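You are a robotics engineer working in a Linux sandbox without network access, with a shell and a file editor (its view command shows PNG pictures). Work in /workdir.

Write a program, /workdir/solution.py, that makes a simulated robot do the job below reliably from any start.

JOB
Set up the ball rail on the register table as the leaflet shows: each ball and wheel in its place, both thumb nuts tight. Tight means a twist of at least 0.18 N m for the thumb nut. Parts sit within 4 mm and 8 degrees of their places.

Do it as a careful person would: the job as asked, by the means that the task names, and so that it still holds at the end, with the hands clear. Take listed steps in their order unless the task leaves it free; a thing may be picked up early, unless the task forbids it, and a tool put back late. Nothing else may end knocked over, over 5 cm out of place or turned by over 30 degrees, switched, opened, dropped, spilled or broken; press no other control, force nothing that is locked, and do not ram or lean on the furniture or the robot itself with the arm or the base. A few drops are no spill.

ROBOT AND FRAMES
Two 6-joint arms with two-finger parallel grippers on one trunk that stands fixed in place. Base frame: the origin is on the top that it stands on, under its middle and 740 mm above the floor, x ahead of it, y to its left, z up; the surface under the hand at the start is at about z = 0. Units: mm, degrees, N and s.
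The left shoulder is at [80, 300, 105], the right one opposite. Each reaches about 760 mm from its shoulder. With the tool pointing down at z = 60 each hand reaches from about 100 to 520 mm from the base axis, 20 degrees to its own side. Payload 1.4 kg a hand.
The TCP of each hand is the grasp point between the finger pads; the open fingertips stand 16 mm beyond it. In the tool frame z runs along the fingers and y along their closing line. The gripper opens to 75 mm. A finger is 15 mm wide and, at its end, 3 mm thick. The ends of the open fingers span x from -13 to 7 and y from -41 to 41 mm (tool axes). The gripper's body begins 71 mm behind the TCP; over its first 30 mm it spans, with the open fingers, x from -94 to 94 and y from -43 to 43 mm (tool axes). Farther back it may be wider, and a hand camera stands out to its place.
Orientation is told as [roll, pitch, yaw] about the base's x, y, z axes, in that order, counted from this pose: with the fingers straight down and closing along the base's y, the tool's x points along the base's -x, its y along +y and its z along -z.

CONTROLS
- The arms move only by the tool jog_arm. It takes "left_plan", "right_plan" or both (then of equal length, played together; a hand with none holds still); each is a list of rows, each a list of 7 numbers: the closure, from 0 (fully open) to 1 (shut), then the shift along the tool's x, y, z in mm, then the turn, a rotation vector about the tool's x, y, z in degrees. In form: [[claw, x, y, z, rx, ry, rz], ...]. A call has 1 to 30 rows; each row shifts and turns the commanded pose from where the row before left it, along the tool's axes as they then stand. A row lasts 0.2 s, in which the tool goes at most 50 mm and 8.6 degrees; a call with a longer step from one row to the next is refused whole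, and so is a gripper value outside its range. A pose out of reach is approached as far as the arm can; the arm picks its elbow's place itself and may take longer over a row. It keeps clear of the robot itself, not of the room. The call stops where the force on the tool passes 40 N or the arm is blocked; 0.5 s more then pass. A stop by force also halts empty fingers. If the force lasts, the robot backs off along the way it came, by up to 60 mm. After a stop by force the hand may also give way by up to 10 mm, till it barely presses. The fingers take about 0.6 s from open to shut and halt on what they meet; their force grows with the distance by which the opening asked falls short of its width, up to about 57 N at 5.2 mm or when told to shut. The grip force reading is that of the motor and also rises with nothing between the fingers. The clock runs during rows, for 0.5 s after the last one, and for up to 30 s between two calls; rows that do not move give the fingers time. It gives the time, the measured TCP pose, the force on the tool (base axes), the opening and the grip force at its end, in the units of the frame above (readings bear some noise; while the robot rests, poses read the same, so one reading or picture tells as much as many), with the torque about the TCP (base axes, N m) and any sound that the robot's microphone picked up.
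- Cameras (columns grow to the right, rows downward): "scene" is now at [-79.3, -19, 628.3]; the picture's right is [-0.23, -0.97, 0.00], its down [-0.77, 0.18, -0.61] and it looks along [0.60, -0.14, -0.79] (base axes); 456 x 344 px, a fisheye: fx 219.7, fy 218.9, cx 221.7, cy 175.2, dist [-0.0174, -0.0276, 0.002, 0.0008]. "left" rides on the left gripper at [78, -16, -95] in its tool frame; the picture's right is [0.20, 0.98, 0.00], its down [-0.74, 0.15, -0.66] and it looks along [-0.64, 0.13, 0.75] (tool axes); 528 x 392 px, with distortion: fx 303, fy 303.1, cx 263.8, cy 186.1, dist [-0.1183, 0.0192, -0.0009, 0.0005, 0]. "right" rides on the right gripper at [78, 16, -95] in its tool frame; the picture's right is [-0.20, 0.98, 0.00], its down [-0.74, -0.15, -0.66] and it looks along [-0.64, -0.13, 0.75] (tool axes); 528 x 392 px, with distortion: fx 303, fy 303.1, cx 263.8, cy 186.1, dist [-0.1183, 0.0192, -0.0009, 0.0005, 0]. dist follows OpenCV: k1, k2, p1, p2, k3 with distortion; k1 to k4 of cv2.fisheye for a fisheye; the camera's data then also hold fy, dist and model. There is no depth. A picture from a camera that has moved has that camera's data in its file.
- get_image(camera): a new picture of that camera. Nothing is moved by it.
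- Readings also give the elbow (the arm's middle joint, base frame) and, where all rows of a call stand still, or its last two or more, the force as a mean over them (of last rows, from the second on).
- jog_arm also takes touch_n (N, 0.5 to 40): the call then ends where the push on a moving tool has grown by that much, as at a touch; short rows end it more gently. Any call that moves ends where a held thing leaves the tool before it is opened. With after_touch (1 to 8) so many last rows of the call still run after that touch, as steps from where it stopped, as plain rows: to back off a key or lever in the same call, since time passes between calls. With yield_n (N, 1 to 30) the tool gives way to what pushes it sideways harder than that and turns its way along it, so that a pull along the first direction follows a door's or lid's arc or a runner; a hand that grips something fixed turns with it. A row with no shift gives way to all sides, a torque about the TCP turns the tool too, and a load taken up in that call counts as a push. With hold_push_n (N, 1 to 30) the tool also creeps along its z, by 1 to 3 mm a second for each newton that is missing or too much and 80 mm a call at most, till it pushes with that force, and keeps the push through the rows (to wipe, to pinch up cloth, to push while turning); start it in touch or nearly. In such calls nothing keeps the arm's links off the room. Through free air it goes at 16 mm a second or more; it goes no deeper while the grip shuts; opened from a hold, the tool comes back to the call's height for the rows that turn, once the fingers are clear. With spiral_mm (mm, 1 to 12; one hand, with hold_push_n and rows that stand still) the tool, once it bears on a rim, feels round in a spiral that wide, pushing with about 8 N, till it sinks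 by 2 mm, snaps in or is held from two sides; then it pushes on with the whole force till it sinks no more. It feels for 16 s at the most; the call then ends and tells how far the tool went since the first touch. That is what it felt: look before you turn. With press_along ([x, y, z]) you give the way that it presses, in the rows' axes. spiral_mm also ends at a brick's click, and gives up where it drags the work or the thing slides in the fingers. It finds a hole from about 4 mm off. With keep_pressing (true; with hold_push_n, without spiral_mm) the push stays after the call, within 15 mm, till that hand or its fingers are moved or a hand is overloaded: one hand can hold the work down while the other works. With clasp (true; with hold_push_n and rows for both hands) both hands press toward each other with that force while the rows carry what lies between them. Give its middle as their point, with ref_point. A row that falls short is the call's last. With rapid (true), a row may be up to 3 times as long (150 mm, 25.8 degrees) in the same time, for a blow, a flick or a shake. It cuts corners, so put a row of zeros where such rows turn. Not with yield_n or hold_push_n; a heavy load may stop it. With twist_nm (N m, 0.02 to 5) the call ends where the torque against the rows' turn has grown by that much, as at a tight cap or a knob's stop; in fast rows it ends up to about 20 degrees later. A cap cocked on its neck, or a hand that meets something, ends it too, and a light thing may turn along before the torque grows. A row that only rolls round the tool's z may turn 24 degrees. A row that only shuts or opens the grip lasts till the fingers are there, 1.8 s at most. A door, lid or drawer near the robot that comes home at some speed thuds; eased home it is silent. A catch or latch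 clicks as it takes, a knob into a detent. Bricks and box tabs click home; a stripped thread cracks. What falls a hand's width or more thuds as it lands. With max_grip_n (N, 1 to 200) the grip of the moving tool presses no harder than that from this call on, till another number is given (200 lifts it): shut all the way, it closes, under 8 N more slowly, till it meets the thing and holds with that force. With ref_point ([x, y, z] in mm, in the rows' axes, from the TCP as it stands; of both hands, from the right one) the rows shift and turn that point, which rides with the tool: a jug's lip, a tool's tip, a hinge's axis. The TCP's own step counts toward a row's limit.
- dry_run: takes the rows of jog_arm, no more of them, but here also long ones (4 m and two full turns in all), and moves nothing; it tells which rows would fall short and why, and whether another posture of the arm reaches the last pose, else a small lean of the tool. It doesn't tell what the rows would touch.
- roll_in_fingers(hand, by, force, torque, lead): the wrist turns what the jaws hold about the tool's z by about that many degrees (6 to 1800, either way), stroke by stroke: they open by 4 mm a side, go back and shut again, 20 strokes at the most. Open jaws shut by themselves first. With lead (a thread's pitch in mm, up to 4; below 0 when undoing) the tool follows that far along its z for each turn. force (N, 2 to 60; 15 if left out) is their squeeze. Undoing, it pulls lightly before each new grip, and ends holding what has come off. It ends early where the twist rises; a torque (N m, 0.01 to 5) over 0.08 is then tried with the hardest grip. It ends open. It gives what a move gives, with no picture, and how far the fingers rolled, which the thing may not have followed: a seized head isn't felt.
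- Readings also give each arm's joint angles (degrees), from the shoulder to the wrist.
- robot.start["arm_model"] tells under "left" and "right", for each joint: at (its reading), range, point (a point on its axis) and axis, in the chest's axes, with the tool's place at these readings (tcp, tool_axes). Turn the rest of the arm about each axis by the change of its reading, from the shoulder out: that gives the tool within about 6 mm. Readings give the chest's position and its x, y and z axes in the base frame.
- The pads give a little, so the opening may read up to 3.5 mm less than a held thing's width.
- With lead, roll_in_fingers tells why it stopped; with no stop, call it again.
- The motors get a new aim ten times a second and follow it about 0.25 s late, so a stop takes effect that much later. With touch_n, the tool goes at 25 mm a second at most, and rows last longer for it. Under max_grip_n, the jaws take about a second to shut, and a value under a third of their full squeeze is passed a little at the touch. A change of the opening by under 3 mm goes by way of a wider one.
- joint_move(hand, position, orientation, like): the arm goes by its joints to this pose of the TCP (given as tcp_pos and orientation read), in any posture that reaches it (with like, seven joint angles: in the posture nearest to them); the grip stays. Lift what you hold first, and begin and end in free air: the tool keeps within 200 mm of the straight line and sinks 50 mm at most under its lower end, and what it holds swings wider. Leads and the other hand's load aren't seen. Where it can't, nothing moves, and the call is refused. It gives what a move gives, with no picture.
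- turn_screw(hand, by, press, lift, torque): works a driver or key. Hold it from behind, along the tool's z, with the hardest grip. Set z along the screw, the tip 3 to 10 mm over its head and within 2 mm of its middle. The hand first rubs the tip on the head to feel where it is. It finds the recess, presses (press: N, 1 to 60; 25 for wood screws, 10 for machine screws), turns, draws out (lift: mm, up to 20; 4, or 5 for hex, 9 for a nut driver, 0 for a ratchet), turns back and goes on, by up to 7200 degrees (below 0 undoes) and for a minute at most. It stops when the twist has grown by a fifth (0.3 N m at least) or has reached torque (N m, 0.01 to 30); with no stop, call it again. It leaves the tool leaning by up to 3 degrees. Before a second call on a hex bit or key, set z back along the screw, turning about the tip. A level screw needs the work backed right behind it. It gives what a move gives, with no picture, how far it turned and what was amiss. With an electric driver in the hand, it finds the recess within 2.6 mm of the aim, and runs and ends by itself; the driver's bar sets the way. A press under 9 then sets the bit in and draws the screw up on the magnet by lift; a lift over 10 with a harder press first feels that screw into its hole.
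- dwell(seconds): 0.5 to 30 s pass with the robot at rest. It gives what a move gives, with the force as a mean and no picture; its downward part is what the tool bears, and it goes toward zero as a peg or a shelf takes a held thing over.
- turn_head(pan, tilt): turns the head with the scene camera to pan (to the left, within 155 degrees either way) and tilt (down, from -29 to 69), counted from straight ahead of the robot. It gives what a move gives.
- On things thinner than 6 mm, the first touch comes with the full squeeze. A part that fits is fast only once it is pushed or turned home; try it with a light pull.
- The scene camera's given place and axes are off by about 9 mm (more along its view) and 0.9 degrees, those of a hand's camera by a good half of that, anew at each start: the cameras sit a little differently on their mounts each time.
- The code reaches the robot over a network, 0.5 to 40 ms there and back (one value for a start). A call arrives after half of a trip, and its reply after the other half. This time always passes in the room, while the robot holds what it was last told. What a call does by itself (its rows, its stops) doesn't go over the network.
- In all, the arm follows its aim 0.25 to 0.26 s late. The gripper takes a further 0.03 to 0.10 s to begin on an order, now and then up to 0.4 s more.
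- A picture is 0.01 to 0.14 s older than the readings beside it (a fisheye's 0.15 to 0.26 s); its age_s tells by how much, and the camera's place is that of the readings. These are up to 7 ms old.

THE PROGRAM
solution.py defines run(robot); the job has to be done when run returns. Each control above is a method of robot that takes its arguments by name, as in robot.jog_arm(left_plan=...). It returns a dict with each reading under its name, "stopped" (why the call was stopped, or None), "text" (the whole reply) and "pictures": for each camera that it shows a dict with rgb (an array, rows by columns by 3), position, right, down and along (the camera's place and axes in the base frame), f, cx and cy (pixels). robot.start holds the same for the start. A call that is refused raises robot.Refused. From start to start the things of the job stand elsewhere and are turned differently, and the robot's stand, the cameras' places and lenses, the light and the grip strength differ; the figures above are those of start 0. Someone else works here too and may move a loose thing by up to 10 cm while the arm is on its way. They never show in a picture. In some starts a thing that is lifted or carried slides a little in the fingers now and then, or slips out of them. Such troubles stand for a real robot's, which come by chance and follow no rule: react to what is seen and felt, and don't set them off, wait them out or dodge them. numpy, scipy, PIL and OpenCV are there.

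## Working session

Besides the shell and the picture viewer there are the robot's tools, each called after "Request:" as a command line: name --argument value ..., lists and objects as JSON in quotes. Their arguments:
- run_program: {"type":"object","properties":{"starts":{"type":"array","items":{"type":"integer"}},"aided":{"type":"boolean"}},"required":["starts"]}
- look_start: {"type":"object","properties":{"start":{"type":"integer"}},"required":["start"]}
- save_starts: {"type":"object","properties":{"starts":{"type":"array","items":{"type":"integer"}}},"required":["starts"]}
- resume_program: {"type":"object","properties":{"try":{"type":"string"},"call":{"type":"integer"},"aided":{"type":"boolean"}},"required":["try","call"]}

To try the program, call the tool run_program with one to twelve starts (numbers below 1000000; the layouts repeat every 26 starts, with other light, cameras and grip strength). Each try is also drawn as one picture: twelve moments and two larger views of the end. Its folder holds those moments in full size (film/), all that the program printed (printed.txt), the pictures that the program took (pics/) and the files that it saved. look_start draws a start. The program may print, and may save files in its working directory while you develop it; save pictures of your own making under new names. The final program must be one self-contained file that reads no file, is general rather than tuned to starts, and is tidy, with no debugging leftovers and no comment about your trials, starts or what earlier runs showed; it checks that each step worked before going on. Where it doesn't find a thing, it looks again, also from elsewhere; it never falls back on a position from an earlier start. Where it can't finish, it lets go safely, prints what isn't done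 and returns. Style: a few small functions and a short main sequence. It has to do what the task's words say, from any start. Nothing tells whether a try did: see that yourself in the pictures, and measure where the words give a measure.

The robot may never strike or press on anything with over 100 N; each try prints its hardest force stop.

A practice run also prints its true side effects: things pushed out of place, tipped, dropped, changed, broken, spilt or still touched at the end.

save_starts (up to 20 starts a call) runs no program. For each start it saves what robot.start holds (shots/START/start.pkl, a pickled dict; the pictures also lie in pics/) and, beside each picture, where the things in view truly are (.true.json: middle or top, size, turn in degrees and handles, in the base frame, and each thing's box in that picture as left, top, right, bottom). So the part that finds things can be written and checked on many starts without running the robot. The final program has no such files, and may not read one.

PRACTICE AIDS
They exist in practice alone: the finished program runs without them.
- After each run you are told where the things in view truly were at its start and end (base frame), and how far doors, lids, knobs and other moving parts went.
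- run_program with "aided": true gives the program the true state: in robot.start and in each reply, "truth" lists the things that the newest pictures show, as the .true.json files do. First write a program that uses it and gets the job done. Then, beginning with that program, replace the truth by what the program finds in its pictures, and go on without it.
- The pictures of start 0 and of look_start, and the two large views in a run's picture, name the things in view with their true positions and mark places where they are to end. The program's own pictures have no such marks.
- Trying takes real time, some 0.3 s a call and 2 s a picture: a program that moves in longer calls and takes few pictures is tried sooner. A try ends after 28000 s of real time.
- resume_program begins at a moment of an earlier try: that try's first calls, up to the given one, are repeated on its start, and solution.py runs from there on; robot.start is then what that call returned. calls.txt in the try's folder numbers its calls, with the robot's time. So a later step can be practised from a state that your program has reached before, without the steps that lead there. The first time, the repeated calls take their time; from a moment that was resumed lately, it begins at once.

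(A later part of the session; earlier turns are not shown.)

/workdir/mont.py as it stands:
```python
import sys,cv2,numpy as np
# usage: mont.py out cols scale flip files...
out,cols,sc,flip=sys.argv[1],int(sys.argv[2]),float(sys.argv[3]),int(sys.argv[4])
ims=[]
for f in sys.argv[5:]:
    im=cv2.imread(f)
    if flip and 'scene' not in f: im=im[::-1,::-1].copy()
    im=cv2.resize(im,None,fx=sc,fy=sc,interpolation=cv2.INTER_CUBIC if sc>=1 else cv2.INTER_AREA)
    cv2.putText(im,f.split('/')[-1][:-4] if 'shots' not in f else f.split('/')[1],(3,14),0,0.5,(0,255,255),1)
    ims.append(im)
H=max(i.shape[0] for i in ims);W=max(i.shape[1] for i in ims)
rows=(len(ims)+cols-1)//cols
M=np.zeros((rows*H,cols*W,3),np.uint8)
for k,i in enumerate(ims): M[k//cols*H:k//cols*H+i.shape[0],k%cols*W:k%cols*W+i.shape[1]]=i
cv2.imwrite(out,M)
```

```bash
cd /workdir; for s in 3 11; do echo "=== $s"; grep -E "####|Trouble|!|cinch|wiggle|in_place \(.*False|lower|choose" runs/024_start$s/printed.txt | cut -c1-190; done
```

```text
=== 3
#### checkpoint 1 call 21 t=26.0 real=49
   [24] choose_grip ('right', 'ball rail', array([ 222.98, -381.53,    0.4 ]), 'lean 1 roll 27')
   [42] wiggle (2.5, array([248.89, -37.51,  49.2 ]))
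   [49] lower [-2.64  0.89  0.2  -0.04  0.19 -0.06]
#### checkpoint 2 call 53 t=73.8 real=147
   [57] choose_grip ('left', 'steel ball', array([137.67, 122.45,  16.  ]), 'lean 0 roll 0')
   [73] in_place ('steel ball', False)
   [87] choose_grip ('right', 'steel ball', array([ 135.3 , -187.06,   16.  ]), 'lean 0 roll -30')
#### checkpoint 3 call 103 t=137.1 real=229
   [110] choose_grip ('right', 'glass ball', array([ 136.25, -271.34,   16.  ]), 'lean 20 roll -32')
   [128] in_place ('glass ball', False)
   [134] choose_grip ('left', 'glass ball', array([136.31, 165.6 ,  16.  ]), 'lean 0 roll 15')
#### checkpoint 4 call 152 t=201.4 real=311
   [155] choose_grip ('left', 'plastic ball', array([136.71,  81.2 ,  16.  ]), 'lean 0 roll 0')
   [170] in_place ('plastic ball', False)
   [170] in_place ('plastic ball', False)
   [176] choose_grip ('right', 'plastic ball', array([ 136.43, -229.69,   16.  ]), 'lean 20 roll -16')
   [193] in_place ('plastic ball', False)
   [196] choose_grip ('right', 'plastic ball', array([ 137.37, -145.59,   16.  ]), 'lean 0 roll 15')
#### checkpoint 5 call 213 t=279.4 real=421
   [217] choose_grip ('left', 'keeper bar', array([251.39, 284.46,   2.29]), 'lean 1 roll 10')
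   [236] lower [-0.45  1.39  0.48  0.38 -0.2  -0.01]
#### checkpoint 6 call 240 t=315.0 real=480
   [243] choose_grip ('left', 'thumb nut', array([340.2 , 173.78,   0.  ]), 'lean 0 roll 0')
   [257] wiggle (2.5, array([246.33,  71.75,  49.72]))
   [264] lower [ 0.2  -0.11 -0.11  0.03 -0.55  0.13]
#### checkpoint 7 call 269 t=347.6 real=529
   [320] ! stopped in row 24 (left hand): the torque grew by the amount asked; the commanded pose is now the measured one
   [328] cinch (True, np.float64(0.06), array([0.35, 0.2 , 0.58]))
#### checkpoint 8 call 332 t=515.9 real=814
   [335] choose_grip ('left', 'thumb nut', array([347.55, 116.83,   0.02]), 'lean 0 roll 0')
Trouble: the thumb nut is not where it was set down
   [364] in_place ('thumb nut', False)
Trouble: no thumb nut is to be seen
   [454] in_place ('thumb nut', False)
   [529] choose_grip ('right', 'thumb nut', array([113.96, -36.1 ,   0.25]), 'lean 0 roll 0')
   [543] lower [ 0.33  0.29  0.39  0.09 -0.33 -0.  ]
#### checkpoint 9 call 547 t=786.9 real=1189
   [594] ! stopped in row 23 (right hand): the torque grew by the amount asked; the commanded pose is now the measured one
   [601] cinch (True, np.float64(0.07), array([-0.1 ,  0.15,  0.53]))
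#### checkpoint 10 call 605 t=950.8 real=1449
   [608] choose_grip ('right', 'rubber wheel', array([ 342.55, -242.79,   22.15]), 'lean 0 roll 79')
   [628] lower [-1.4  -0.03  2.26 -0.14  0.13  0.11]
#### checkpoint 11 call 632 t=982.6 real=1497
   [635] choose_grip ('right', 'brush wheel', array([ 342.03, -163.47,   22.59]), 'lean 0 roll 65')
   [650] lower [-1.62  0.27  1.08 -0.11  0.08  0.19]
#### checkpoint 12 call 655 t=1009.9 real=1537
#### checkpoint 13 call 658 t=1014.1 real=1541
=== 11
#### checkpoint 1 call 21 t=25.3 real=48
   [24] choose_grip ('right', 'ball rail', array([ 491.92, -338.87,   -0.99]), 'lean 9 roll -3')
   [45] lower [ 1.2  -1.14 -0.16 -0.27 -0.19 -0.31]
#### checkpoint 2 call 49 t=61.7 real=115
   [53] choose_grip ('left', 'steel ball', array([190., 114.,  16.]), 'lean 0 roll 0')
   [69] in_place ('steel ball', False)
   [76] choose_grip ('right', 'steel ball', array([ 190.84, -196.03,   16.  ]), 'lean 0 roll 45')
#### checkpoint 3 call 91 t=113.1 real=195
   [94] choose_grip ('right', 'glass ball', array([ 189.56, -280.56,   16.  ]), 'lean 0 roll 90')
   [111] in_place ('glass ball', False)
   [115] choose_grip ('left', 'glass ball', array([189.7, 157.6,  16. ]), 'lean 0 roll 0')
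#### checkpoint 4 call 130 t=163.0 real=261
   [133] choose_grip ('left', 'plastic ball', array([188.51,  73.7 ,  16.  ]), 'lean 0 roll 0')
   [146] ! stopped in row 3 (left hand): the held thing left the tool; the commanded pose is now the measured one
Trouble: the left arm was stopped in row 3 (left hand): the held thing left the tool; the commanded pose is now the measured one
   [154] in_place ('plastic ball', False)
   [154] in_place ('plastic ball', False)
   [156] in_place ('plastic ball', False)
   [156] in_place ('plastic ball', False)
   [158] in_place ('plastic ball', False)
   [158] in_place ('plastic ball', False)
   [163] choose_grip ('right', 'plastic ball', array([ 189.08, -239.35,   16.  ]), 'lean 0 roll -15')
   [179] in_place ('plastic ball', False)
   [182] choose_grip ('right', 'plastic ball', array([ 189.42, -155.08,   16.  ]), 'lean 0 roll 30')
#### checkpoint 5 call 197 t=244.6 real=373
   [201] choose_grip ('left', 'keeper bar', array([327.18, 229.12,  12.06]), 'lean 10 roll 15')
   [219] lower [ 2.39 -0.17 -1.04  0.29 -0.26  0.04]
#### checkpoint 6 call 223 t=279.1 real=424
   [226] choose_grip ('left', 'thumb nut', array([391.67,  68.98,  -0.02]), 'lean 0 roll -45')
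   [242] wiggle (2.5, array([298.4 ,  64.11,  50.1 ]))
   [248] lower [-0.3  -0.42  0.15 -0.13 -0.22  0.17]
#### checkpoint 7 call 252 t=312.6 real=478
   [304] ! stopped in row 24 (left hand): the torque grew by the amount asked; the commanded pose is now the measured one
   [310] cinch (True, np.float64(0.06), array([0.23, 0.19, 0.47]))
#### checkpoint 8 call 314 t=491.4 real=777
   [317] choose_grip ('left', 'thumb nut', array([435.21, 174.2 ,   0.07]), 'lean 0 roll -45')
   [339] choose_grip ('right', 'thumb nut', array([166.12, -42.39,   0.24]), 'lean 0 roll 0')
   [353] lower [-0.36 -0.23  0.02 -0.15  0.03  0.02]
#### checkpoint 9 call 357 t=543.3 real=852
   [408] ! stopped in row 23 (right hand): the torque grew by the amount asked; the commanded pose is now the measured one
   [415] cinch (True, np.float64(0.07), array([-0.21, -0.13,  0.47]))
#### checkpoint 10 call 419 t=709.5 real=1110
   [422] choose_grip ('right', 'rubber wheel', array([ 394.2 , -250.31,   21.85]), 'lean 1 roll 82')
   [441] lower [ 0.22  0.11  2.57 -0.31 -0.41 -0.02]
#### checkpoint 11 call 446 t=740.6 real=1158
   [459] choose_grip ('right', 'brush wheel', array([ 393.98, -170.75,   22.53]), 'lean 0 roll 69')
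   [477] lower [ 0.57 -0.36  1.27 -0.11 -0.07  0.1 ]
#### checkpoint 12 call 482 t=780.4 real=1218
#### checkpoint 13 call 485 t=784.4 real=1222
```

```bash
cd /workdir; for s in 5 7; do echo "=== $s"; grep -E "####|Trouble|!|cinch|wiggle|lower|choose" runs/024_start$s/printed.txt | cut -c1-190; done
```

```text
=== 5
#### checkpoint 1 call 21 t=25.8 real=49
   [24] choose_grip ('right', 'ball rail', array([ 297.18, -422.44,    0.33]), 'lean 1 roll 43')
   [41] lower [-0.33 -0.38 -0.17 -0.25  0.01 -0.08]
#### checkpoint 2 call 45 t=59.6 real=112
   [49] choose_grip ('left', 'steel ball', array([187.63,  65.67,  16.  ]), 'lean 0 roll 0')
   [80] choose_grip ('right', 'steel ball', array([ 192., -240.,   16.]), 'lean 15 roll -31')
#### checkpoint 3 call 97 t=124.8 real=205
   [101] choose_grip ('left', 'glass ball', array([186.8 , 109.17,  16.  ]), 'lean 0 roll 0')
   [121] choose_grip ('right', 'glass ball', array([ 187.1 , -327.78,   16.  ]), 'lean 0 roll -45')
#### checkpoint 4 call 138 t=185.3 real=286
   [142] choose_grip ('left', 'plastic ball', array([186.79,  24.61,  16.  ]), 'lean 0 roll 0')
   [165] choose_grip ('right', 'plastic ball', array([ 187.08, -286.54,   16.  ]), 'lean 0 roll -15')
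   [186] choose_grip ('right', 'plastic ball', array([ 186.99, -202.73,   16.  ]), 'lean 0 roll 0')
#### checkpoint 5 call 202 t=276.0 real=413
   [206] choose_grip ('left', 'keeper bar', array([268.2 , 226.11,   0.16]), 'lean 10 roll 24')
   [228] lower [ 1.19 -0.53  1.32  0.03 -0.21  0.04]
#### checkpoint 6 call 232 t=315.3 real=477
   [235] choose_grip ('left', 'thumb nut', array([382.79, 115.95,   0.01]), 'lean 0 roll -0')
   [251] lower [ 0.15 -0.09  1.07 -0.04 -0.41  0.1 ]
#### checkpoint 7 call 256 t=340.7 real=513
   [306] ! stopped in row 24 (left hand): the torque grew by the amount asked; the commanded pose is now the measured one
   [313] cinch (True, np.float64(0.06), array([0.05, 0.21, 0.52]))
#### checkpoint 8 call 317 t=505.7 real=791
   [321] choose_grip ('right', 'thumb nut', array([390.67,  14.36,   0.02]), 'lean 0 roll -60')
   [336] lower [ 0.89  0.06 -0.34  0.11 -0.21  0.36]
#### checkpoint 9 call 340 t=534.0 real=833
   [391] ! stopped in row 23 (right hand): the torque grew by the amount asked; the commanded pose is now the measured one
   [396] cinch (True, 0.05, array([-0.02, -0.06,  0.54]))
#### checkpoint 10 call 400 t=688.7 real=1066
   [403] choose_grip ('right', 'rubber wheel', array([ 392.25, -299.42,   21.7 ]), 'lean 1 roll -90')
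   [424] lower [-0.18  0.19  1.88 -0.2  -0.37 -0.06]
#### checkpoint 11 call 428 t=724.3 real=1121
   [431] choose_grip ('right', 'brush wheel', array([ 392.12, -219.61,   22.3 ]), 'lean 0 roll 76')
   [447] lower [-0.01 -0.5   1.48 -0.43 -0.09 -0.03]
#### checkpoint 12 call 452 t=753.7 real=1165
#### checkpoint 13 call 455 t=757.5 real=1169
=== 7
#### checkpoint 1 call 21 t=26.2 real=51
   [24] choose_grip ('right', 'ball rail', array([ 430.12, -321.95,    0.11]), 'lean 0 roll -6')
   [40] lower [ 0.21  0.08 -0.3  -0.07 -0.33 -0.15]
#### checkpoint 2 call 44 t=58.7 real=112
   [48] choose_grip ('left', 'steel ball', array([161.63, 131.66,  16.  ]), 'lean 0 roll 0')
   [71] choose_grip ('right', 'steel ball', array([ 159.61, -178.32,   16.  ]), 'lean 0 roll -15')
#### checkpoint 3 call 86 t=115.4 real=194
   [93] choose_grip ('right', 'glass ball', array([ 160.72, -262.35,   16.  ]), 'lean 20 roll -32')
   [115] choose_grip ('left', 'glass ball', array([160.38, 175.67,  16.  ]), 'lean 0 roll 15')
#### checkpoint 4 call 132 t=178.4 real=276
   [135] choose_grip ('left', 'plastic ball', array([160.79,  90.61,  16.  ]), 'lean 0 roll 0')
   [158] choose_grip ('right', 'plastic ball', array([ 160.22, -221.13,   16.  ]), 'lean 0 roll -30')
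   [177] choose_grip ('right', 'plastic ball', array([ 161.59, -135.92,   16.  ]), 'lean 0 roll 0')
#### checkpoint 5 call 192 t=254.8 real=388
   [196] choose_grip ('left', 'keeper bar', array([298.5 , 248.59,  12.14]), 'lean 1 roll 12')
   [212] lower [ 0.15 -0.39  8.11  0.46 -0.67  0.32]
#### checkpoint 6 call 216 t=289.0 real=446
   [219] choose_grip ('left', 'thumb nut', array([358.11, 174.07,   0.  ]), 'lean 0 roll -0')
   [234] lower [-0.43  0.2   1.22 -0.19 -0.15 -0.15]
#### checkpoint 7 call 239 t=312.9 real=480
   [291] ! stopped in row 24 (left hand): the torque grew by the amount asked; the commanded pose is now the measured one
   [297] cinch (True, 0.05, array([0.3 , 0.29, 0.45]))
#### checkpoint 8 call 301 t=482.0 real=763
   [304] choose_grip ('left', 'thumb nut', array([380.99,  77.49,  -0.08]), 'lean 0 roll -0')
   [325] choose_grip ('right', 'thumb nut', array([140.56, -23.71,   0.25]), 'lean 0 roll 0')
   [341] lower [ 0.64 -0.48 -0.37 -0.02 -0.39 -0.01]
#### checkpoint 9 call 345 t=533.6 real=843
   [399] ! stopped in row 22 (right hand): the torque grew by the amount asked; the commanded pose is now the measured one
   [405] cinch (True, np.float64(0.06), array([-0.11,  0.27,  0.52]))
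#### checkpoint 10 call 409 t=693.9 real=1093
   [412] choose_grip ('right', 'rubber wheel', array([ 367.43, -232.97,   21.54]), 'lean 1 roll 78')
   [430] wiggle (2.5, array([268.84, 137.62,  46.88]))
   [436] lower [-3.17  0.87  1.82 -0.23 -0.01 -0.08]
#### checkpoint 11 call 441 t=734.1 real=1165
   [444] choose_grip ('right', 'brush wheel', array([ 366.02, -153.37,   22.16]), 'lean 0 roll 64')
   [463] lower [-0.14  0.6   2.13 -0.25 -0.09  0.07]
#### checkpoint 12 call 468 t=764.7 real=1214
#### checkpoint 13 call 474 t=772.5 real=1222
```

```bash
cd /workdir; R=runs/024_start3; sed -n '/checkpoint 8/,/checkpoint 9/p' $R/printed.txt | cut -c1-150 | head -120; grep -E "^\[3[3-9][0-9]\]" $R/moves.txt | cut -c1-170
```

```text
#### checkpoint 8 call 332 t=515.9 real=814
   [334] fit sight n=2160 share 0.63 step [-0.05 -0.15 -0.28 -0.06  0.18  0.  ]
   [334] fit examine_black n=154 share 0.66 step [ 0.83  2.45  0.02 -0.06 -0.04  0.  ]
   [335] choose_grip ('left', 'thumb nut', array([347.55, 116.83,   0.02]), 'lean 0 roll 0')
   [337] fit pick_black n=154 share 0.65 step [ 0.46 -0.17  0.14 -0.12  0.13 -0.  ]
   [346] fit look_black n=154 share 0.58 step [-0.74 -0.02  0.08 -0.14  0.02  0.  ]
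   [346] fit sight n=2160 share 0.64 step [-1.35  0.12  0.61  0.   -0.07 -0.12]
   [355] fit sight n=2160 share 0.68 step [ 0.02  0.44  0.75  0.04 -0.04 -0.08]
   [355] fit examine_black n=154 share 0.80 step [ 2.98 -1.8   0.32  0.11  0.13  0.  ]
   [355] fit examine_black n=154 share 0.35 step [14.   10.75  0.13 -0.01  0.    0.  ]
Trouble: the thumb nut is not where it was set down
   [364] fit sight n=2160 share 0.50 step [0.08 0.89 0.   0.13 0.07 0.17]
   [364] fit in_place_black n=154 share 0.12 step [-0.37 -0.2  -0.24  0.21 -0.47 -0.  ]
   [364] in_place ('thumb nut', False)
   [366] fit sight n=2160 share 0.69 step [-0.18  0.41  0.04 -0.12  0.04  0.03]
   [366] fit examine_black n=154 share 0.78 step [ 4.48 -1.77  0.28  0.11  0.12  0.  ]
   [366] fit examine_black n=154 share 0.45 step [9.28 1.24 0.07 0.   0.01 0.  ]
   [366] fit examine_black n=154 share 0.29 step [ 5.45 -5.47  0.07  0.01 -0.01  0.  ]
   [370] fit sight n=2160 share 0.69 step [-0.12  0.26  0.07 -0.06  0.05 -0.02]
   [370] fit examine_black n=154 share 0.35 step [10.23  7.27  0.09 -0.01  0.01  0.  ]
   [370] fit examine_black n=154 share 0.28 step [ 0.04 -5.49  0.02  0.02 -0.    0.  ]
   [372] fit examine_black n=154 share 0.16 step [ 4.49  4.4   0.02  0.    0.02 -0.  ]
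   [372] fit examine_black n=154 share 0.04 step [ 0.22  3.02 -0.01  0.    0.01  0.  ]
   [374] fit sight n=2160 share 0.57 step [-0.05  0.87  0.26  0.08  0.05  0.31]
   [374] fit examine_black n=154 share 0.34 step [-7.17  6.27 -0.03 -0.02 -0.01 -0.  ]
   [374] fit examine_black n=154 share 0.22 step [ 3.95 -0.85  0.01  0.    0.    0.  ]
   [374] fit examine_black n=154 share 0.17 step [ -0.05 -10.09   0.01  -0.01  -0.02   0.  ]
   [384] fit examine_black n=154 share 0.19 step [-9.51  2.85  0.01  0.03 -0.02 -0.  ]
   [391] fit sight n=2160 share 0.53 step [-0.21 -0.72  0.08  0.08 -0.09  0.04]
   [394] fit sight n=2160 share 0.66 step [-0.06  0.72  0.14  0.08  0.07  0.27]
   [394] fit examine_black n=154 share 0.02 step [ 2.49  2.53 -0.   -0.    0.    0.  ]
   [394] fit examine_black n=154 share 0.48 step [-4.25  6.54 -0.04 -0.   -0.01 -0.  ]
   [399] fit examine_black n=154 share 0.04 step [ 4.67  4.32 -0.   -0.    0.    0.  ]
   [402] fit sight n=2160 share 0.60 step [-0.22  0.6   0.32  0.16  0.13 -0.04]
   [404] fit examine_black n=154 share 0.22 step [-10.32   2.02   0.     0.03   0.02  -0.  ]
   [404] fit examine_black n=154 share 0.02 step [ 4.9   3.03 -0.01 -0.    0.   -0.  ]
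   [408] fit examine_black n=154 share 0.17 step [ 3.27  3.42  0.01 -0.02  0.01  0.  ]
   [408] fit examine_black n=154 share 0.02 step [-0.32 -0.05  0.    0.    0.    0.  ]
   [411] fit sight n=2160 share 0.65 step [-0.07 -0.01 -0.29 -0.05  0.01  0.25]
   [414] fit sight n=2160 share 0.65 step [-0.18  0.17 -0.19 -0.03  0.06  0.17]
   [414] fit examine_black n=154 share 0.03 step [ 2.13 -0.93  0.01  0.    0.    0.  ]
   [417] fit sight n=2160 share 0.52 step [ 0.    0.15  0.22 -0.11  0.1  -0.22]
   [420] fit sight n=2160 share 0.69 step [ 0.03  0.15 -0.01 -0.07  0.09  0.  ]
   [420] fit examine_black n=154 share 0.80 step [ 4.3  -1.92  0.27  0.1   0.11  0.  ]
   [420] fit examine_black n=154 share 0.54 step [ 4.77  1.57  0.04 -0.    0.    0.  ]
   [420] fit examine_black n=154 share 0.30 step [ 2.02 -4.76  0.03  0.   -0.01  0.  ]
   [422] fit sight n=2160 share 0.60 step [ 0.2  -0.31  0.69  0.01 -0.12 -0.14]
   [424] fit examine_black n=154 share 0.20 step [-8.41  1.34  0.02 -0.01 -0.03 -0.  ]
   [424] fit examine_black n=154 share 0.02 step [ 2.65  2.82 -0.01 -0.   -0.   -0.  ]
   [426] fit sight n=2160 share 0.67 step [ 0.04  0.01 -0.09 -0.04  0.04  0.22]
   [428] fit sight n=2160 share 0.56 step [ 0.26  0.13  0.51 -0.06  0.22  0.04]
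   [428] fit examine_black n=154 share 0.38 step [-1.46  1.27  0.   -0.02 -0.    0.  ]
   [428] fit examine_black n=154 share 0.31 step [ 4.94 -0.69  0.07  0.04  0.03  0.  ]
   [428] fit examine_black n=154 share 0.22 step [-4.08  6.27 -0.01 -0.08 -0.03  0.  ]
   [431] fit sight n=2160 share 0.59 step [ 0.65  0.28 -0.2   0.04  0.03  0.08]
   [434] fit sight n=2160 share 0.68 step [-0.    0.15  0.1  -0.07  0.01 -0.04]
   [434] fit examine_black n=154 share 0.35 step [13.66  8.89  0.12 -0.01  0.01  0.  ]
   [434] fit examine_black n=154 share 0.28 step [10.3  -7.32  0.08  0.01  0.   -0.  ]
   [436] fit sight n=2160 share 0.67 step [ 0.01  0.29  0.57  0.02 -0.12 -0.13]
   [440] fit sight n=2160 share 0.69 step [-0.03  0.23  0.07 -0.03  0.04 -0.02]
   [440] fit examine_black n=154 share 0.77 step [ 4.08 -1.93  0.23  0.12  0.11  0.  ]
   [440] fit examine_black n=154 share 0.42 step [ 1.21 -1.27  0.    0.    0.    0.  ]
   [440] fit examine_black n=154 share 0.24 step [ 11.92 -15.06   0.11   0.02   0.04  -0.  ]
   [442] fit examine_black n=154 share 0.16 step [ 1.06  1.42 -0.01  0.01  0.01 -0.  ]
   [442] fit examine_black n=154 share 0.03 step [-0.77  0.81 -0.   -0.    0.   -0.  ]
   [444] fit sight n=2160 share 0.58 step [ 0.37 -0.02  0.05 -0.04 -0.02 -0.04]
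   [444] fit examine_black n=154 share 0.35 step [-5.94  5.6  -0.02 -0.02 -0.01 -0.  ]
   [444] fit examine_black n=154 share 0.15 step [ 7.38  5.31  0.    0.    0.   -0.  ]
   [444] fit examine_black n=154 share 0.16 step [-1.08 -8.    0.02  0.01  0.   -0.  ]
   [446] fit sight n=2160 share 0.64 step [-0.02  0.32  0.01  0.04  0.02  0.03]
   [446] fit examine_black n=154 share 0.31 step [-9.28  6.04 -0.04 -0.02 -0.02 -0.  ]
   [446] fit examine_black n=154 share 0.23 step [ 10.23 -11.28   0.09  -0.01   0.01  -0.  ]
   [446] fit examine_black n=154 share 0.30 step [13.55 -9.93  0.06  0.02  0.02  0.  ]
   [448] fit examine_black n=154 share 0.02 step [ 8.38  2.22 -0.02 -0.    0.01  0.  ]
Trouble: no thumb nut is to be seen
   [454] fit sight n=2160 share 0.53 step [ 0.66  0.2   0.3  -0.03 -0.03 -0.16]
   [454] fit in_place_black n=154 share 0.12 step [-0.08 -0.02 -1.07  0.06 -0.07 -0.  ]
   [454] in_place ('thumb nut', False)
   [456] fit sight n=2160 share 0.70 step [-0.14  0.35  0.2   0.04  0.01  0.14]
   [456] fit examine_black n=154 share 0.78 step [ 4.21 -1.94  0.25  0.07  0.06  0.  ]
   [456] fit examine_black n=154 share 0.53 step [ 5.71  1.33  0.04 -0.    0.    0.  ]
   [456] fit examine_black n=154 share 0.26 step [ 18.52 -17.45   0.17   0.03  -0.01  -0.  ]
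   [460] fit sight n=2160 share 0.70 step [-0.11  0.29  0.04 -0.03  0.04  0.17]
   [460] fit examine_black n=154 share 0.42 step [ 5.91  4.02  0.05 -0.01  0.01  0.  ]
   [460] fit examine_black n=154 share 0.26 step [-0.04 -1.44 -0.02 -0.02  0.    0.  ]
   [460] fit examine_black n=154 share 0.36 step [15.76 -5.08  0.12  0.    0.02 -0.  ]
   [462] fit examine_black n=154 share 0.17 step [ 0.89  1.26 -0.    0.02 -0.02  0.  ]
   [462] fit examine_black n=154 share 0.02 step [-1.27  4.37 -0.01 -0.    0.    0.  ]
   [464] fit sight n=2160 share 0.57 step [-0.13  0.58 -0.07  0.08  0.01  0.13]
   [464] fit examine_black n=154 share 0.26 step [ 8.94  8.99  0.04 -0.01  0.02 -0.  ]
   [464] fit examine_black n=154 share 0.16 step [ 7.53  2.99  0.01 -0.    0.01  0.  ]
   [464] fit examine_black n=154 share 0.18 step [ 4.33 -8.27  0.01 -0.01  0.02  0.  ]
   [474] fit examine_black n=154 share 0.21 step [-10.3    2.17  -0.04  -0.03   0.06  -0.  ]
   [481] fit sight n=2160 share 0.52 step [ 0.01 -0.1   0.1   0.03 -0.08  0.04]
   [487] fit examine_black n=154 share 0.05 step [ 2.48  9.72 -0.02 -0.    0.    0.  ]
   [490] fit sight n=2160 share 0.59 step [ 0.1  -0.63  0.13  0.02  0.02 -0.08]
   [492] fit examine_black n=154 share 0.22 step [-8.96  2.66 -0.03 -0.03 -0.03 -0.  ]
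   [492] fit examine_black n=154 share 0.02 step [-3.31  4.84 -0.01 -0.   -0.    0.  ]
   [496] fit examine_black n=154 share 0.17 step [ 2.68  3.85 -0.    0.02  0.   -0.  ]
   [496] fit examine_black n=154 share 0.03 step [ 2.98  4.79 -0.01  0.    0.01  0.  ]
   [499] fit sight n=2160 share 0.65 step [-0.09  0.01 -0.19 -0.05 -0.    0.19]
   [502] fit sight n=2160 share 0.67 step [-0.62  0.22 -0.23  0.01  0.12  0.14]
   [502] fit examine_black n=154 share 0.02 step [ 0.16 -0.78  0.    0.    0.    0.  ]
   [505] fit sight n=2160 share 0.50 step [-0.32  0.3  -0.12  0.01  0.09 -0.3 ]
   [508] fit sight n=2160 share 0.69 step [ 0.02  0.1   0.15 -0.04 -0.01 -0.03]
   [508] fit examine_black n=154 share 0.79 step [ 4.12 -1.99  0.25  0.05  0.07  0.  ]
   [508] fit examine_black n=154 share 0.44 step [-0.77 -3.37 -0.02  0.01  0.01  0.  ]
   [508] fit examine_black n=154 share 0.27 step [ 8.72 -6.19  0.07  0.02  0.01 -0.  ]
   [510] fit sight n=2160 share 0.60 step [-0.01 -0.08  0.42  0.01 -0.05 -0.15]
   [512] fit examine_black n=154 share 0.20 step [-8.53  2.53  0.02 -0.02 -0.06 -0.  ]
   [512] fit examine_black n=154 share 0.02 step [-2.52  5.05 -0.01  0.    0.   -0.  ]
   [514] fit sight n=2160 share 0.67 step [ 0.38 -0.18 -0.17 -0.06 -0.03  0.02]
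   [516] fit sight n=2160 share 0.56 step [ 0.8   0.08  0.39 -0.    0.06 -0.14]
   [516] fit examine_black n=154 share 0.34 step [-4.47 -3.15  0.01 -0.01  0.   -0.  ]
   [516] fit examine_black n=154 share 0.27 step [-17.09  -3.77  -0.09   0.    -0.     0.  ]
   [516] fit examine_black n=154 share 0.18 step [-2.84  6.66 -0.01  0.03 -0.01 -0.  ]
   [519] fit sight n=2160 share 0.59 step [ 0.08  0.09 -0.08 -0.01  0.02  0.04]
   [522] fit sight n=2160 share 0.68 step [-0.05  0.01 -0.12 -0.1   0.04 -0.01]
   [522] fit examine_black n=154 share 0.39 step [15.34 10.21  0.14 -0.01  0.01  0.  ]
   [522] fit examine_black n=154 share 0.24 step [ 17.75 -18.3    0.17   0.03  -0.01  -0.  ]
[330] l move<let_go goal [244.4  70.  102.5] [  -1.   -0. -150.] miss [ 2.5  0.1  2.7 -0.4 -0.3  0.5] F [ 0.1 -0.1 -1. ] w 37.0
[331] l travel<look_at goal [232.4  88.5 100. ] [  0.   0. -51.] miss [-0.4  0.1 -1.8  0.1  0.5  0.6] F [-1.9  1.7 -2.1] w 74.9
[333] l travel<look_at goal [330.4 129.1 100. ] [  0.   0. -32.] miss [ 0.8 -1.6  0.2  0.1  0.5 -0.3] F [-2.   1.1 -1.7] w 74.9
[336] l travel<pick goal [347.5 116.8  62. ] [  0.   0. -33.] miss [-1.4 -0.1 -4.4 -0.2  0.1 -0.2] F [ 2.4 -1.2  2.2] w 74.9
[339] l move<pick goal [348.  116.5  47.2] [ -0.   0. -33.] miss [ 0.8 -0.3  0.3  0.1 -0.1 -0.3] F [-5.1  2.7 -0.6] w 41.9
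[340] l move<pick goal [347.9 116.4  27.2] [ -0.   0. -33.] miss [-1.3  1.  -7.8  0.3  0.4 -0.1] F [-1.8 -1.   4.9] w 41.9
[341] l settle<move goal [347.9 116.4  27.2] [ -0.   0. -33.] miss [-0.   0.3  1.1  0.   0.3  0.4] F [-0.9 -1.2  5.4] w 41.9
[343] l move<pick goal [347.2 116.6  47.8] [ -0.   1. -33.] miss [ 0.7 -0.3  9.9 -0.4 -0.7  0.1] F [-0.8 -0.3 -2.7] w 26.7
[344] l settle<move goal [347.2 116.6  47.8] [ -0.   1. -33.] miss [-0.4  0.5  0.2 -0.  -0.   0.1] F [-0.8  0.3 -0.4] w 26.7
[345] l travel<carry goal [114.9 -31.3 103.6] [  0.   0. -81.] miss [-2.9  0.2 -1.9  0.8  0.1 -0.2] F [-0.9  5.2 -2.3] w 26.7
[347] l move<set_down goal [115.  -32.1  38.5] [  0.   0. -81.] miss [ 1.4 -1.2 -2.2 -0.3  0.1 -0. ] F [-1.4  4.2 -0.5] w 26.7
[348] l settle<move goal [115.  -32.1  38.5] [  0.   0. -81.] miss [ 0.5  0.1  2.1 -0.2  0.1 -0. ] F [ 0.8 -0.7  0.7] w 26.7
[349] l move<set_down goal [115.  -32.1  22.5] [  0.   0. -81.] miss [ 0.6  2.5 -3.   0.3  0.1 -0. ] F [ 0.3 -2.8  2.8] w 26.7
[350] l settle<move goal [115.  -32.1  22.5] [  0.   0. -81.] miss [-0.   1.5 -2.5  0.9 -0.2 -0. ] F [0.  1.2 2.1] w 26.7
[352] l move<let_go goal [115.1 -30.9  56. ] [  0.   1. -81.] miss [ 1.2 -1.5  3.9 -0.7 -0.1  0.1] F [ 0.4  0.  -0.6] w 37.6
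[353] l travel<park goal [290. 370. 115.] [0. 0. 0.] miss [-1.9  1.1  1.9  0.5  0.3  0.1] F [-1.5 -0.4 -0.4] w 37.6
[354] r travel<look_at goal [111.  -51.6 100. ] [ 0.  0. 78.] miss [-1.1  1.3  0.7  0.4 -0.1  0.3] F [ 0.  -2.6  0.1] w 74.9
[357] r travel<park goal [ 290. -370.  115.] [0. 0. 0.] miss [ 3.2 -1.1  2.1 -0.3 -0.  -0.2] F [-4.2  1.9 -2.5] w 74.9
[359] l move<let_go goal [291.9 369.5 148.1] [-0. -0. -0.] miss [-0.2  0.1  1.6  0.1 -0.2 -0.2] F [-0.7 -1.7 -1.5] w 48.5
[361] l travel<park goal [290. 370. 115.] [0. 0. 0.] miss [ 0.4  1.5 -1.8  0.4 -0.  -0. ] F [3.2 1.8 1.5] w 74.6
[363] r travel<look_at goal [ 229.2 -169.2  100. ] [ 0.  0. 38.] miss [-2.6  0.1 -1.4 -0.1 -0.3 -0.1] F [-0.6 -1.5 -0.7] w 74.9
[365] r travel<look_at goal [113.7 -55.5 100. ] [ 0.  0. 78.] miss [-1.4 -0.3  1.1 -0.1  0.1  0.3] F [-0.7 -2.6 -2.1] w 74.9
[367] r travel<park goal [ 290. -370.  115.] [0. 0. 0.] miss [-0.1 -5.3  0.1  0.2  0.4 -0.4] F [-1.3  0.1 -1.8] w 74.9
[369] r travel<look_at goal [111.8 -55.6 100. ] [ 0.  0. 78.] miss [-0.6  2.5 -1.4 -0.1 -0.2  0.7] F [-0.4 -3.2 -0.9] w 74.9
[371] r travel<look_at goal [ 330.4 -245.9  100. ] [ 0.  0. 11.] miss [-2.4 -1.3 -0.9 -0.3  0.4 -0.5] F [ 1.8 -0.2  0.7] w 74.9
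[373] r travel<look_at goal [215.9 -20.5 100. ] [ 0.  0. 61.] miss [ 1.6 -0.7 -0.6  0.3 -0.4  0.6] F [2.3 3.7 1.2] w 74.9
[375] r travel<park goal [ 290. -370.  115.] [0. 0. 0.] miss [-4.2 -1.   0.5  0.1  0.3 -0.2] F [-2.5  0.9 -1.9] w 74.9
[376] l travel<look_at goal [229.  361.7 100. ] [ 0.  0. 20.] miss [-1.8 -0.5 -0.4 -0.1 -0.   0.5] F [ 1.3  0.6 -0.6] w 74.6
[378] l travel<look_at goal [360.6 409.5 100. ] [ 0.  0. 20.] miss [ 3.3 -0.8  1.6 -0.3  0.2 -0.3] F [-4.7 -2.9 -2.4] w 74.6
[380] l travel<park goal [290. 370. 115.] [0. 0. 0.] miss [-1.3 -0.5  0.8  0.1 -0.2 -0.4] F [2.3 0.9 0.7] w 74.6
[381] r travel<look_at goal [ 229.  -361.5  100. ] [  0.   0. -20.] miss [-1.4  0.9  0.8 -0.1 -0.4 -0.1] F [ 1.2 -0.1  0.9] w 74.9
[383] r travel<look_at goal [ 348.5 -232.5  100. ] [ 0.  0. 13.] miss [-0.9  0.6 -0.6 -0.3  0.6  0.3] F [-2.7 -1.4 -0.7] w 74.9
[385] r travel<look_at goal [ 360.6 -409.3  100. ] [  0.   0. -20.] miss [ 2.2 -0.6 -1.   0.2 -0.3 -0.2] F [-4.8  2.7 -1.1] w 74.9
[387] r travel<look_at goal [ 332.4 -467.7  100. ] [  0.   0. -32.] miss [ 0.2 -0.8  1.2 -0.2 -0.3  0. ] F [-4.1  2.6 -2.5] w 74.9
[389] r travel<park goal [ 290. -370.  115.] [0. 0. 0.] miss [-2.2  0.6  1.6 -0.1  0.   0.5] F [ 4.1 -0.8  2.8] w 74.9
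[390] l travel<look_at goal [229.  238.5 100. ] [  0.   0. -20.] miss [-1.1  1.1 -3.2  0.3  0.2  0.5] F [1.8 0.1 0.4] w 74.6
[392] l travel<park goal [290. 370. 115.] [0. 0. 0.] miss [ 3.3 -0.4 -0.3 -0.3  0.2 -0.3] F [ 0.3  0.  -0.4] w 74.6
[393] r travel<look_at goal [242.5 -37.1 100. ] [ 0.  0. 55.] miss [ 0.4 -1.1  0.8  0.3  0.2 -0.1] F [2. 2. 0.] w 74.9
[395] r travel<park goal [ 290. -370.  115.] [0. 0. 0.] miss [ 0.9 -2.  -0.9  0.2 -0.1 -0. ] F [-4.6  1.7 -2.3] w 74.9
[396] l travel<look_at goal [360.6 190.7 100. ] [  0.   0. -20.] miss [-1.4  2.3 -0.4  0.1  0.   0.4] F [-1.7  1.   0.3] w 74.6
[398] l travel<look_at goal [376.7 255.  100. ] [ 0.  0. -8.] miss [ 0.6 -3.8  2.4 -0.1  0.  -0.3] F [-4.7  0.5 -2. ] w 74.6
```

```bash
cd /workdir; R=runs/024_start11; sed -n '/checkpoint 4/,/checkpoint 5/p' $R/printed.txt | cut -c1-150 | head -50; grep -E "^\[(1[3-5][0-9]|2[2-3][0-9]|31[0-9]|32[0-9]|44[0-9]|45[0-9]|2[0-9]|3[0-9])\]" $R/moves.txt | cut -c1-170; ls $R/film
```

```text
#### checkpoint 4 call 130 t=163.0 real=261
   [132] fit sight n=1772 share 0.75 step [ 0.37  0.56  0.13  0.07 -0.1   0.2 ]
   [132] ball examine_red share 0.92 step [ 1.7   1.49 -0.  ]
   [133] choose_grip ('left', 'plastic ball', array([188.51,  73.7 ,  16.  ]), 'lean 0 roll 0')
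   [135] fit sight n=1772 share 0.68 step [ 0.28 -0.38 -0.34 -0.05 -0.05 -0.04]
   [135] ball pick_red share 0.94 step [0. 0. 0.]
   [142] ball look_red share 0.74 step [ 1.48 -0.18  0.05]
   [142] fit sight n=1772 share 0.67 step [ 0.73 -0.43 -0.06 -0.04  0.06 -0.03]
   [146] ! stopped in row 3 (left hand): the held thing left the tool; the commanded pose is now the measured one
Trouble: the left arm was stopped in row 3 (left hand): the held thing left the tool; the commanded pose is now the measured one
   [154] fit sight n=1772 share 0.74 step [-1.13  0.84 -0.37 -0.05 -0.    0.16]
   [154] ball in_place_red share 0.92 step [ 1.34 -1.17  0.  ]
   [154] in_place ('plastic ball', True)
   [154] ball in_place_red share 0.30 step [0. 0. 0.]
   [154] in_place ('plastic ball', False)
   [154] ball in_place_red share 0.29 step [ 0.46  0.23 -0.  ]
   [154] in_place ('plastic ball', False)
   [156] fit sight n=1772 share 0.74 step [ 0.9  -0.27  0.41 -0.06 -0.17 -0.19]
   [156] ball in_place_red share 0.20 step [ 0.72 -0.26  0.  ]
   [156] in_place ('plastic ball', False)
   [156] ball in_place_red share 0.30 step [ 0.23 -0.5   0.  ]
   [156] in_place ('plastic ball', False)
   [158] fit sight n=1772 share 0.69 step [ 0.24 -0.03  0.23  0.07 -0.   -0.3 ]
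   [158] ball in_place_red share 0.14 step [ 1.2  -0.07  0.  ]
   [158] in_place ('plastic ball', False)
   [158] ball in_place_red share 0.19 step [ 0.7  -0.31  0.  ]
   [158] in_place ('plastic ball', False)
   [160] fit sight n=1772 share 0.60 step [-0.78  1.31 -0.81  0.11 -0.19  0.35]
   [160] ball examine_red share 0.90 step [-1.35 -1.08 -0.  ]
   [163] choose_grip ('right', 'plastic ball', array([ 189.08, -239.35,   16.  ]), 'lean 0 roll -15')
   [165] fit sight n=1772 share 0.60 step [-0.21 -0.7  -0.11 -0.26 -0.06  0.24]
   [165] ball pick_red share 0.93 step [0.75 0.87 0.  ]
   [172] ball look_red share 0.60 step [-0.82  0.17 -0.54]
   [172] fit sight n=1772 share 0.73 step [-0.16 -0.17 -0.2   0.02 -0.11 -0.35]
   [179] fit sight n=1772 share 0.72 step [-0.    0.84 -0.05  0.02 -0.01  0.07]
   [179] ball in_place_red share 0.14 step [ 1.2  -0.08  0.  ]
   [179] in_place ('plastic ball', False)
   [179] ball in_place_red share 0.91 step [ 1.16 -1.34  0.  ]
   [179] in_place ('plastic ball', True)
   [181] fit sight n=1772 share 0.78 step [-0.36 -0.06  0.52  0.    0.01 -0.05]
   [181] ball examine_red share 0.93 step [-1.08  0.58 -0.  ]
   [182] choose_grip ('right', 'plastic ball', array([ 189.42, -155.08,   16.  ]), 'lean 0 roll 30')
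   [184] fit sight n=1772 share 0.56 step [-0.08  0.06 -0.05  0.06  0.03 -0.07]
   [184] ball pick_red share 0.85 step [0. 0. 0.]
   [191] ball look_red share 0.55 step [ 0.09  0.51 -0.87]
   [191] fit sight n=1772 share 0.83 step [-0.16  0.17 -0.    0.   -0.05 -0.05]
   [197] fit sight n=1772 share 0.74 step [ 0.68 -0.14  0.25 -0.06 -0.13 -0.04]
   [197] ball in_place_red share 0.91 step [ 0.12 -1.23  0.  ]
   [197] in_place ('plastic ball', True)
#### checkpoint 5 call 197 t=244.6 real=373
[20] r travel<park goal [ 290. -370.  115.] [0. 0. 0.] miss [-2.8  1.7 -0.6  0.   0.2 -0.5] F [-0.9  0.2 -0.6] w 74.9
[22] r travel<look_at goal [ 379. -325.  100.] [ 0.  0. -4.] miss [ 0.9  1.1  0.3 -0.   0.   0.3] F [-2.9 -0.4 -1.3] w 74.9
[25] r travel<pick goal [ 484.5 -337.4   51.9] [-1. -9. -8.] miss [-3.1 -0.3 -3.8 -0.5  0.8 -0.1] F [-1.2  0.9  0.9] w 74.9
[28] r move<pick goal [ 488.2 -338.8   36.7] [-1. -9. -8.] miss [ 1.6 -0.8  1.7 -0.1 -0.5 -0.1] F [-0.5 -0.1  0.5] w 48.0
[29] r settle<move goal [ 488.2 -338.8   36.7] [-1. -9. -8.] miss [-0.9 -0.1  1.1 -0.   0.1  0. ] F [ 1.4 -1.1  1.2] w 48.0
[30] r move<pick goal [ 491.4 -339.3   17. ] [-1. -9. -8.] miss [ 0.8  0.1 -1.4 -0.   0.   0. ] F [-2.  -0.1  0.7] w 48.0
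[31] r settle<move goal [ 491.4 -339.3   17. ] [-1. -9. -8.] miss [ 0.4 -0.3 -1.3 -0.   0.1  0. ] F [-0.7 -0.9 -0.4] w 48.0
[33] r move<pick goal [ 490.7 -340.1   41.1] [-1. -9. -8.] miss [ 1.2  0.2  6.9 -0.1 -1.   0.2] F [ 4.2  0.5 -1.8] w 33.6
[34] r settle<move goal [ 490.7 -340.1   41.1] [-1. -9. -8.] miss [ 0.7 -0.9  4.8 -0.  -0.5 -0.2] F [ 2.1 -0.4 -2.7] w 33.6
[35] r move<carry goal [ 489.7 -339.2   70.4] [ -1. -10.  -8.] miss [ 1.6  0.9  0.9  0.2 -0.3  0.1] F [-6.1  1.4 -4.6] w 33.6
[38] r carry<put_bar goal [297.  -53.   88.1] [ 7. -8. 90.] miss [ 0.3  0.6 -0.2  0.1  0.6 -0.3] F [-2.6 -2.9 -3.5] w 33.6
[39] r move<lower goal [297.  -53.   72.1] [ 7. -8. 90.] miss [-1.2 -0.1 -1.6 -0.1  0.5  0.2] F [-0.8  1.  -0.5] w 33.6
[131] l travel<look_at goal [185.8  87.2 100. ] [  0.   0. -59.] miss [-1.2 -2.7  1.4 -0.2 -0.3 -0.3] F [ 3.3 -4.5  0.8] w 74.9
[134] l travel<pick goal [188.5  73.7  62. ] [  0.   0. -60.] miss [ 1.7  1.1 -2.4  0.6  0.1  0.2] F [0.2 0.7 1.1] w 74.9
[137] l move<pick goal [188.5  73.7  47. ] [  0.   0. -60.] miss [ 1.1  0.5 -0.2  0.3  0.1  0. ] F [ 0.3 -0.2  0.9] w 35.8
[138] l move<pick goal [188.5  73.7  27. ] [  0.   0. -60.] miss [-0.3  0.1 -1.2 -0.3  0.1 -0.1] F [-1.7  2.3 -0.5] w 35.8
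[140] l move<pick goal [189.6  73.9  50.7] [  0.   0. -60.] miss [ 1.  -1.   2.1 -0.3 -0.2  0. ] F [-0.1 -0.5 -1. ] w 20.5
[141] l travel<put_ball goal [297.  -76.4  61.6] [ -8.  -8. -90.] miss [-0.2 -0.5 -4.1  0.1  0.3 -0.2] F [-5.   6.5 -1.6] w 20.5
[143] l move<put_ball goal [297.2 -74.9  53.5] [ -8.  -8. -90.] miss [-0.6  0.3 -0.4 -0.1 -0.1 -0.2] F [ 0.3 -0.8 -0.2] w 20.5
[144] l move<put_ball goal [297.2 -74.9  43.5] [ -8.  -8. -90.] miss [ 1.3  0.9 -0.8 -0.1 -0.   0.4] F [ 3.8 -5.5  3.8] w 20.5
[146] l move<let_go goal [296.8 -69.   77.1] [ -8.  -8. -90.] miss [ 0.3  2.6 15.3 -0.4 -0.2  0.2] F [-3.2  5.1 -1.6] w 34.6
[148] l move<let_go goal [297.1 -65.4  96.5] [ -8.  -7. -90.] miss [ 0.8 -0.3  4.4 -0.6 -0.3 -0. ] F [-3.3  3.1 -2.1] w 45.8
[150] l travel<park goal [290. 370. 115.] [0. 0. 0.] miss [ 0.3  1.9  1.4  0.5  0.5 -0.3] F [-1.5 -0.6 -0.7] w 74.6
[153] r travel<look_at goal [282.4 -91.7 100. ] [ 0.  0. 43.] miss [ 0.8 -0.8  0.4  0.  -0.2  0.2] F [-3.  -3.2 -1.6] w 74.9
[155] r travel<look_at goal [ 281.5 -118.7  100. ] [ 0.  0. 39.] miss [ 0.4 -1.   0.5  0.1 -0.1 -0.3] F [2.5 2.2 1. ] w 74.9
[157] r travel<look_at goal [ 280.6 -145.5  100. ] [ 0.  0. 35.] miss [-1.5  0.8  0.5 -0.  -0.2  0.1] F [2.3 1.  0.9] w 74.9
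[159] r travel<look_at goal [ 222.8 -223.4  100. ] [  0.   0. 115.] miss [-0.6  1.  -0.1 -0.3  0.6  0.2] F [2.7 1.6 1. ] w 74.9
[221] l move<let_go goal [296.8 -42.7  81.1] [ -8.  -8. -90.] miss [ 1.  -0.5  2.9 -0.1 -0.   0.3] F [ 1.1 -2.2 -0.6] w 40.3
[222] l travel<look_at goal [239.5  35.  100. ] [  0.   0. -56.] miss [-1.   2.1 -0.5  0.3  0.2  0.3] F [ 3.7 -4.5  1.5] w 74.9
[224] l travel<look_at goal [322.3 116.7 100. ] [  0.   0. -35.] miss [ 0.7 -1.4 -2.8  0.2 -0.  -0.4] F [0.  0.6 0.3] w 74.9
[227] l travel<pick goal [391.7  69.   62. ] [  0.   0. -80.] miss [ 0.6 -1.4 -0.2 -0.3  0.1 -0. ] F [-2.4  1.6 -1. ] w 74.9
[230] l move<pick goal [391.3  69.1  47.2] [  0.   0. -80.] miss [-0.2  0.5 -2.3  0.3  0.4 -0. ] F [-0.8  0.2  1.1] w 41.0
[231] l settle<move goal [391.3  69.1  47.2] [  0.   0. -80.] miss [-0.1 -0.8  1.6 -0.1 -0.3 -0.1] F [ 2.4 -2.3  1.6] w 41.0
[232] l move<pick goal [391.3  69.1  27.2] [  0.   0. -80.] miss [-0.3  0.4 -1.3  0.1  0.   0.1] F [ 4.8 -3.3  2. ] w 41.0
[234] l move<pick goal [391.2  67.9  50.7] [  0.  -0. -80.] miss [ 1.3 -0.8  6.2 -0.5 -0.7  0. ] F [-1.   0.5 -0.4] w 26.2
[235] l settle<move goal [391.2  67.9  50.7] [  0.  -0. -80.] miss [-0.9  0.6 -1.6  0.3  0.1 -0.1] F [-0.5  0.5 -0.8] w 26.2
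[236] l travel<carry goal [297.8  64.1  86.4] [  0.  -0. -45.] miss [-1.4  0.4 -1.6  0.1  0.4  0.3] F [ 5.3 -4.2  1.2] w 26.2
[237] l move<lower goal [297.8  64.1  80.4] [  0.  -0. -45.] miss [ 0.8 -0.3 -2.6 -0.   0.  -0.1] F [ 3.  -2.7  1.1] w 26.2
[238] l settle<move goal [297.8  64.1  80.4] [  0.  -0. -45.] miss [ 0.8 -1.   0.2 -0.1 -0.  -0.1] F [ 1.1  0.3 -0.6] w 26.2
[312] l move<let_go goal [296.8  64.2 100.9] [  -1.   -0. -138.] miss [ 2.   0.6  0.3 -0.2 -0.3  0.8] F [-2.4  2.1 -1.7] w 37.1
[313] l travel<look_at goal [282.8  79.1 100. ] [  0.   0. -45.] miss [-1.7  0.9 -0.7  0.2  0.4  0.3] F [ 1.4 -1.8  0.6] w 74.9
[315] l travel<look_at goal [362.3 194.9 100. ] [  0.   0. -19.] miss [ 1.9 -2.9 -1.  -0.   0.3 -0.1] F [-2.3  0.1 -1.2] w 74.9
[318] l travel<pick goal [435.2 174.2  62.1] [  0.   0. -64.] miss [ -2.5   1.8 -14.8   0.6   1.2   0. ] F [-2.5  1.   3.5] w 74.9
[321] l move<pick goal [436.3 174.   47.4] [  0.   0. -64.] miss [ 2.1  2.   0.5  0.  -0.4  0.2] F [-5.7  1.9  0.2] w 41.6
[322] l settle<move goal [436.3 174.   47.4] [  0.   0. -64.] miss [ 1.4 -0.3  0.1 -0.2 -0.5  0.2] F [-2.3 -0.3  0.5] w 41.6
[323] l move<pick goal [436.3 174.   27.4] [  0.   0. -64.] miss [-3.   1.3 -2.2  0.5  0.8 -0.2] F [ 2.8 -1.8  4.1] w 41.6
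[324] l settle<move goal [436.3 174.   27.4] [  0.   0. -64.] miss [-0.7  0.1  0.3  0.3 -0.   0.1] F [-1.7  0.   3.1] w 41.6
[326] l move<pick goal [436.6 174.5  49.3] [ -0.   0. -63.] miss [ 1.8 -0.5 10.8 -0.4 -1.   0. ] F [-1.5  0.3 -1. ] w 26.2
[327] l settle<move goal [436.6 174.5  49.3] [ -0.   0. -63.] miss [-0.5 -0.5  1.3 -0.   0.  -0. ] F [ 1.5 -0.1 -0.5] w 26.2
[328] l travel<carry goal [167.  -39.7 104.9] [ -0.   0. -72.] miss [-1.4 -1.3  1.  -0.2  0.7 -0.1] F [-2.1  5.  -2.6] w 26.2
[440] r lower<g goal [296.5 110.5  55.3] [ 12. -12.  89.] miss [-0.1 -0.  -2.8 -0.2  0.1  0.1] F [-4.8 -3.8 -0.7] w 13.1
[441] r lower<g goal [296.6 110.5  53.8] [ 12. -12.  89.] miss [ 0.3 -0.  -4.6 -0.2  0.2 -0.1] F [0.7 1.7 2.9] w 13.1
[443] r move<let_go goal [297.2 102.1  91.9] [ 12. -13.  89.] miss [ 0.2 -0.2  9.   0.7 -0.3  0. ] F [-0.6 -1.  -0.4] w 24.3
[444] r settle<move goal [297.2 102.1  91.9] [ 12. -13.  89.] miss [-0.2 -1.  -6.6 -0.6  0.3 -0. ] F [4.6 7.4 2.5] w 24.3
[445] r travel<look_at goal [218.7 -22.2 100. ] [ 0.  0. 60.] miss [-1.   0.5  0.8  0.1 -0.1 -0.4] F [4.2 4.6 1.3] w 74.9
[447] r travel<park goal [ 290. -370.  115.] [0. 0. 0.] miss [ 1.7  1.6 -0.7  0.2  0.4  0.3] F [-3.2  0.7 -1.5] w 74.9
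[448] l travel<look_at goal [272.1 405.1 100. ] [ 0.  0. 26.] miss [-0.7  0.4 -0.6 -0.1  0.4  0.3] F [ 0.8 -0.4  0.7] w 74.9
[450] l travel<park goal [290. 370. 115.] [0. 0. 0.] miss [ 1.1 -0.7  1.2  0.2 -0.4 -0.5] F [-2.8 -0.6 -0.7] w 74.9
[452] l travel<look_at goal [272.1 405.1 100. ] [ 0.  0. 26.] miss [-0.7  0.2 -0.1 -0.2  0.2  0.4] F [ 0.  -0.7  0.3] w 74.9
[454] l travel<look_at goal [244.5 402.3 100. ] [ 0.  0. 29.] miss [-1.3 -0.1 -0.   0.   0.1 -0.1] F [2.3 1.2 0.4] w 74.9
[456] l travel<park goal [290. 370. 115.] [0. 0. 0.] miss [ 1.8  0.5 -0.9  0.1 -0.3 -0.3] F [-4.7 -0.7 -2.1] w 74.9
[457] r travel<look_at goal [ 357.6 -182.4  100. ] [ 0.  0. 22.] miss [-0.7 -0.6  1.6 -0.1  0.1 -0.1] F [3.4 1.6 0.1] w 74.9
00_0s.png
01_25s.png
02_64s.png
03_86s.png
04_122s.png
05_177s.png
06_240s.png
07_336s.png
08_491s.png
09_580s.png
10_685s.png
11_784s.png
```

```bash
cd /workdir; R=runs/024_start11; python3 mont.py v/a.png 4 0.85 0 $R/film/*.png; R=runs/024_start3; python3 mont.py v/b.png 2 0.85 0 $R/f355*examine* $R/f529*examine*  $R/f528*examine* 2>/dev/null || ls $R | grep -E "f(355|52)"
```

```text
f355_139_sight.jpg
f355_140_examine_black.jpg
f355_141_examine_black.jpg
f522_245_sight.jpg
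f522_246_examine_black.jpg
f522_247_examine_black.jpg
f524_248_sight.jpg
f528_249_sight.jpg
f528_250_examine_black.jpg
```

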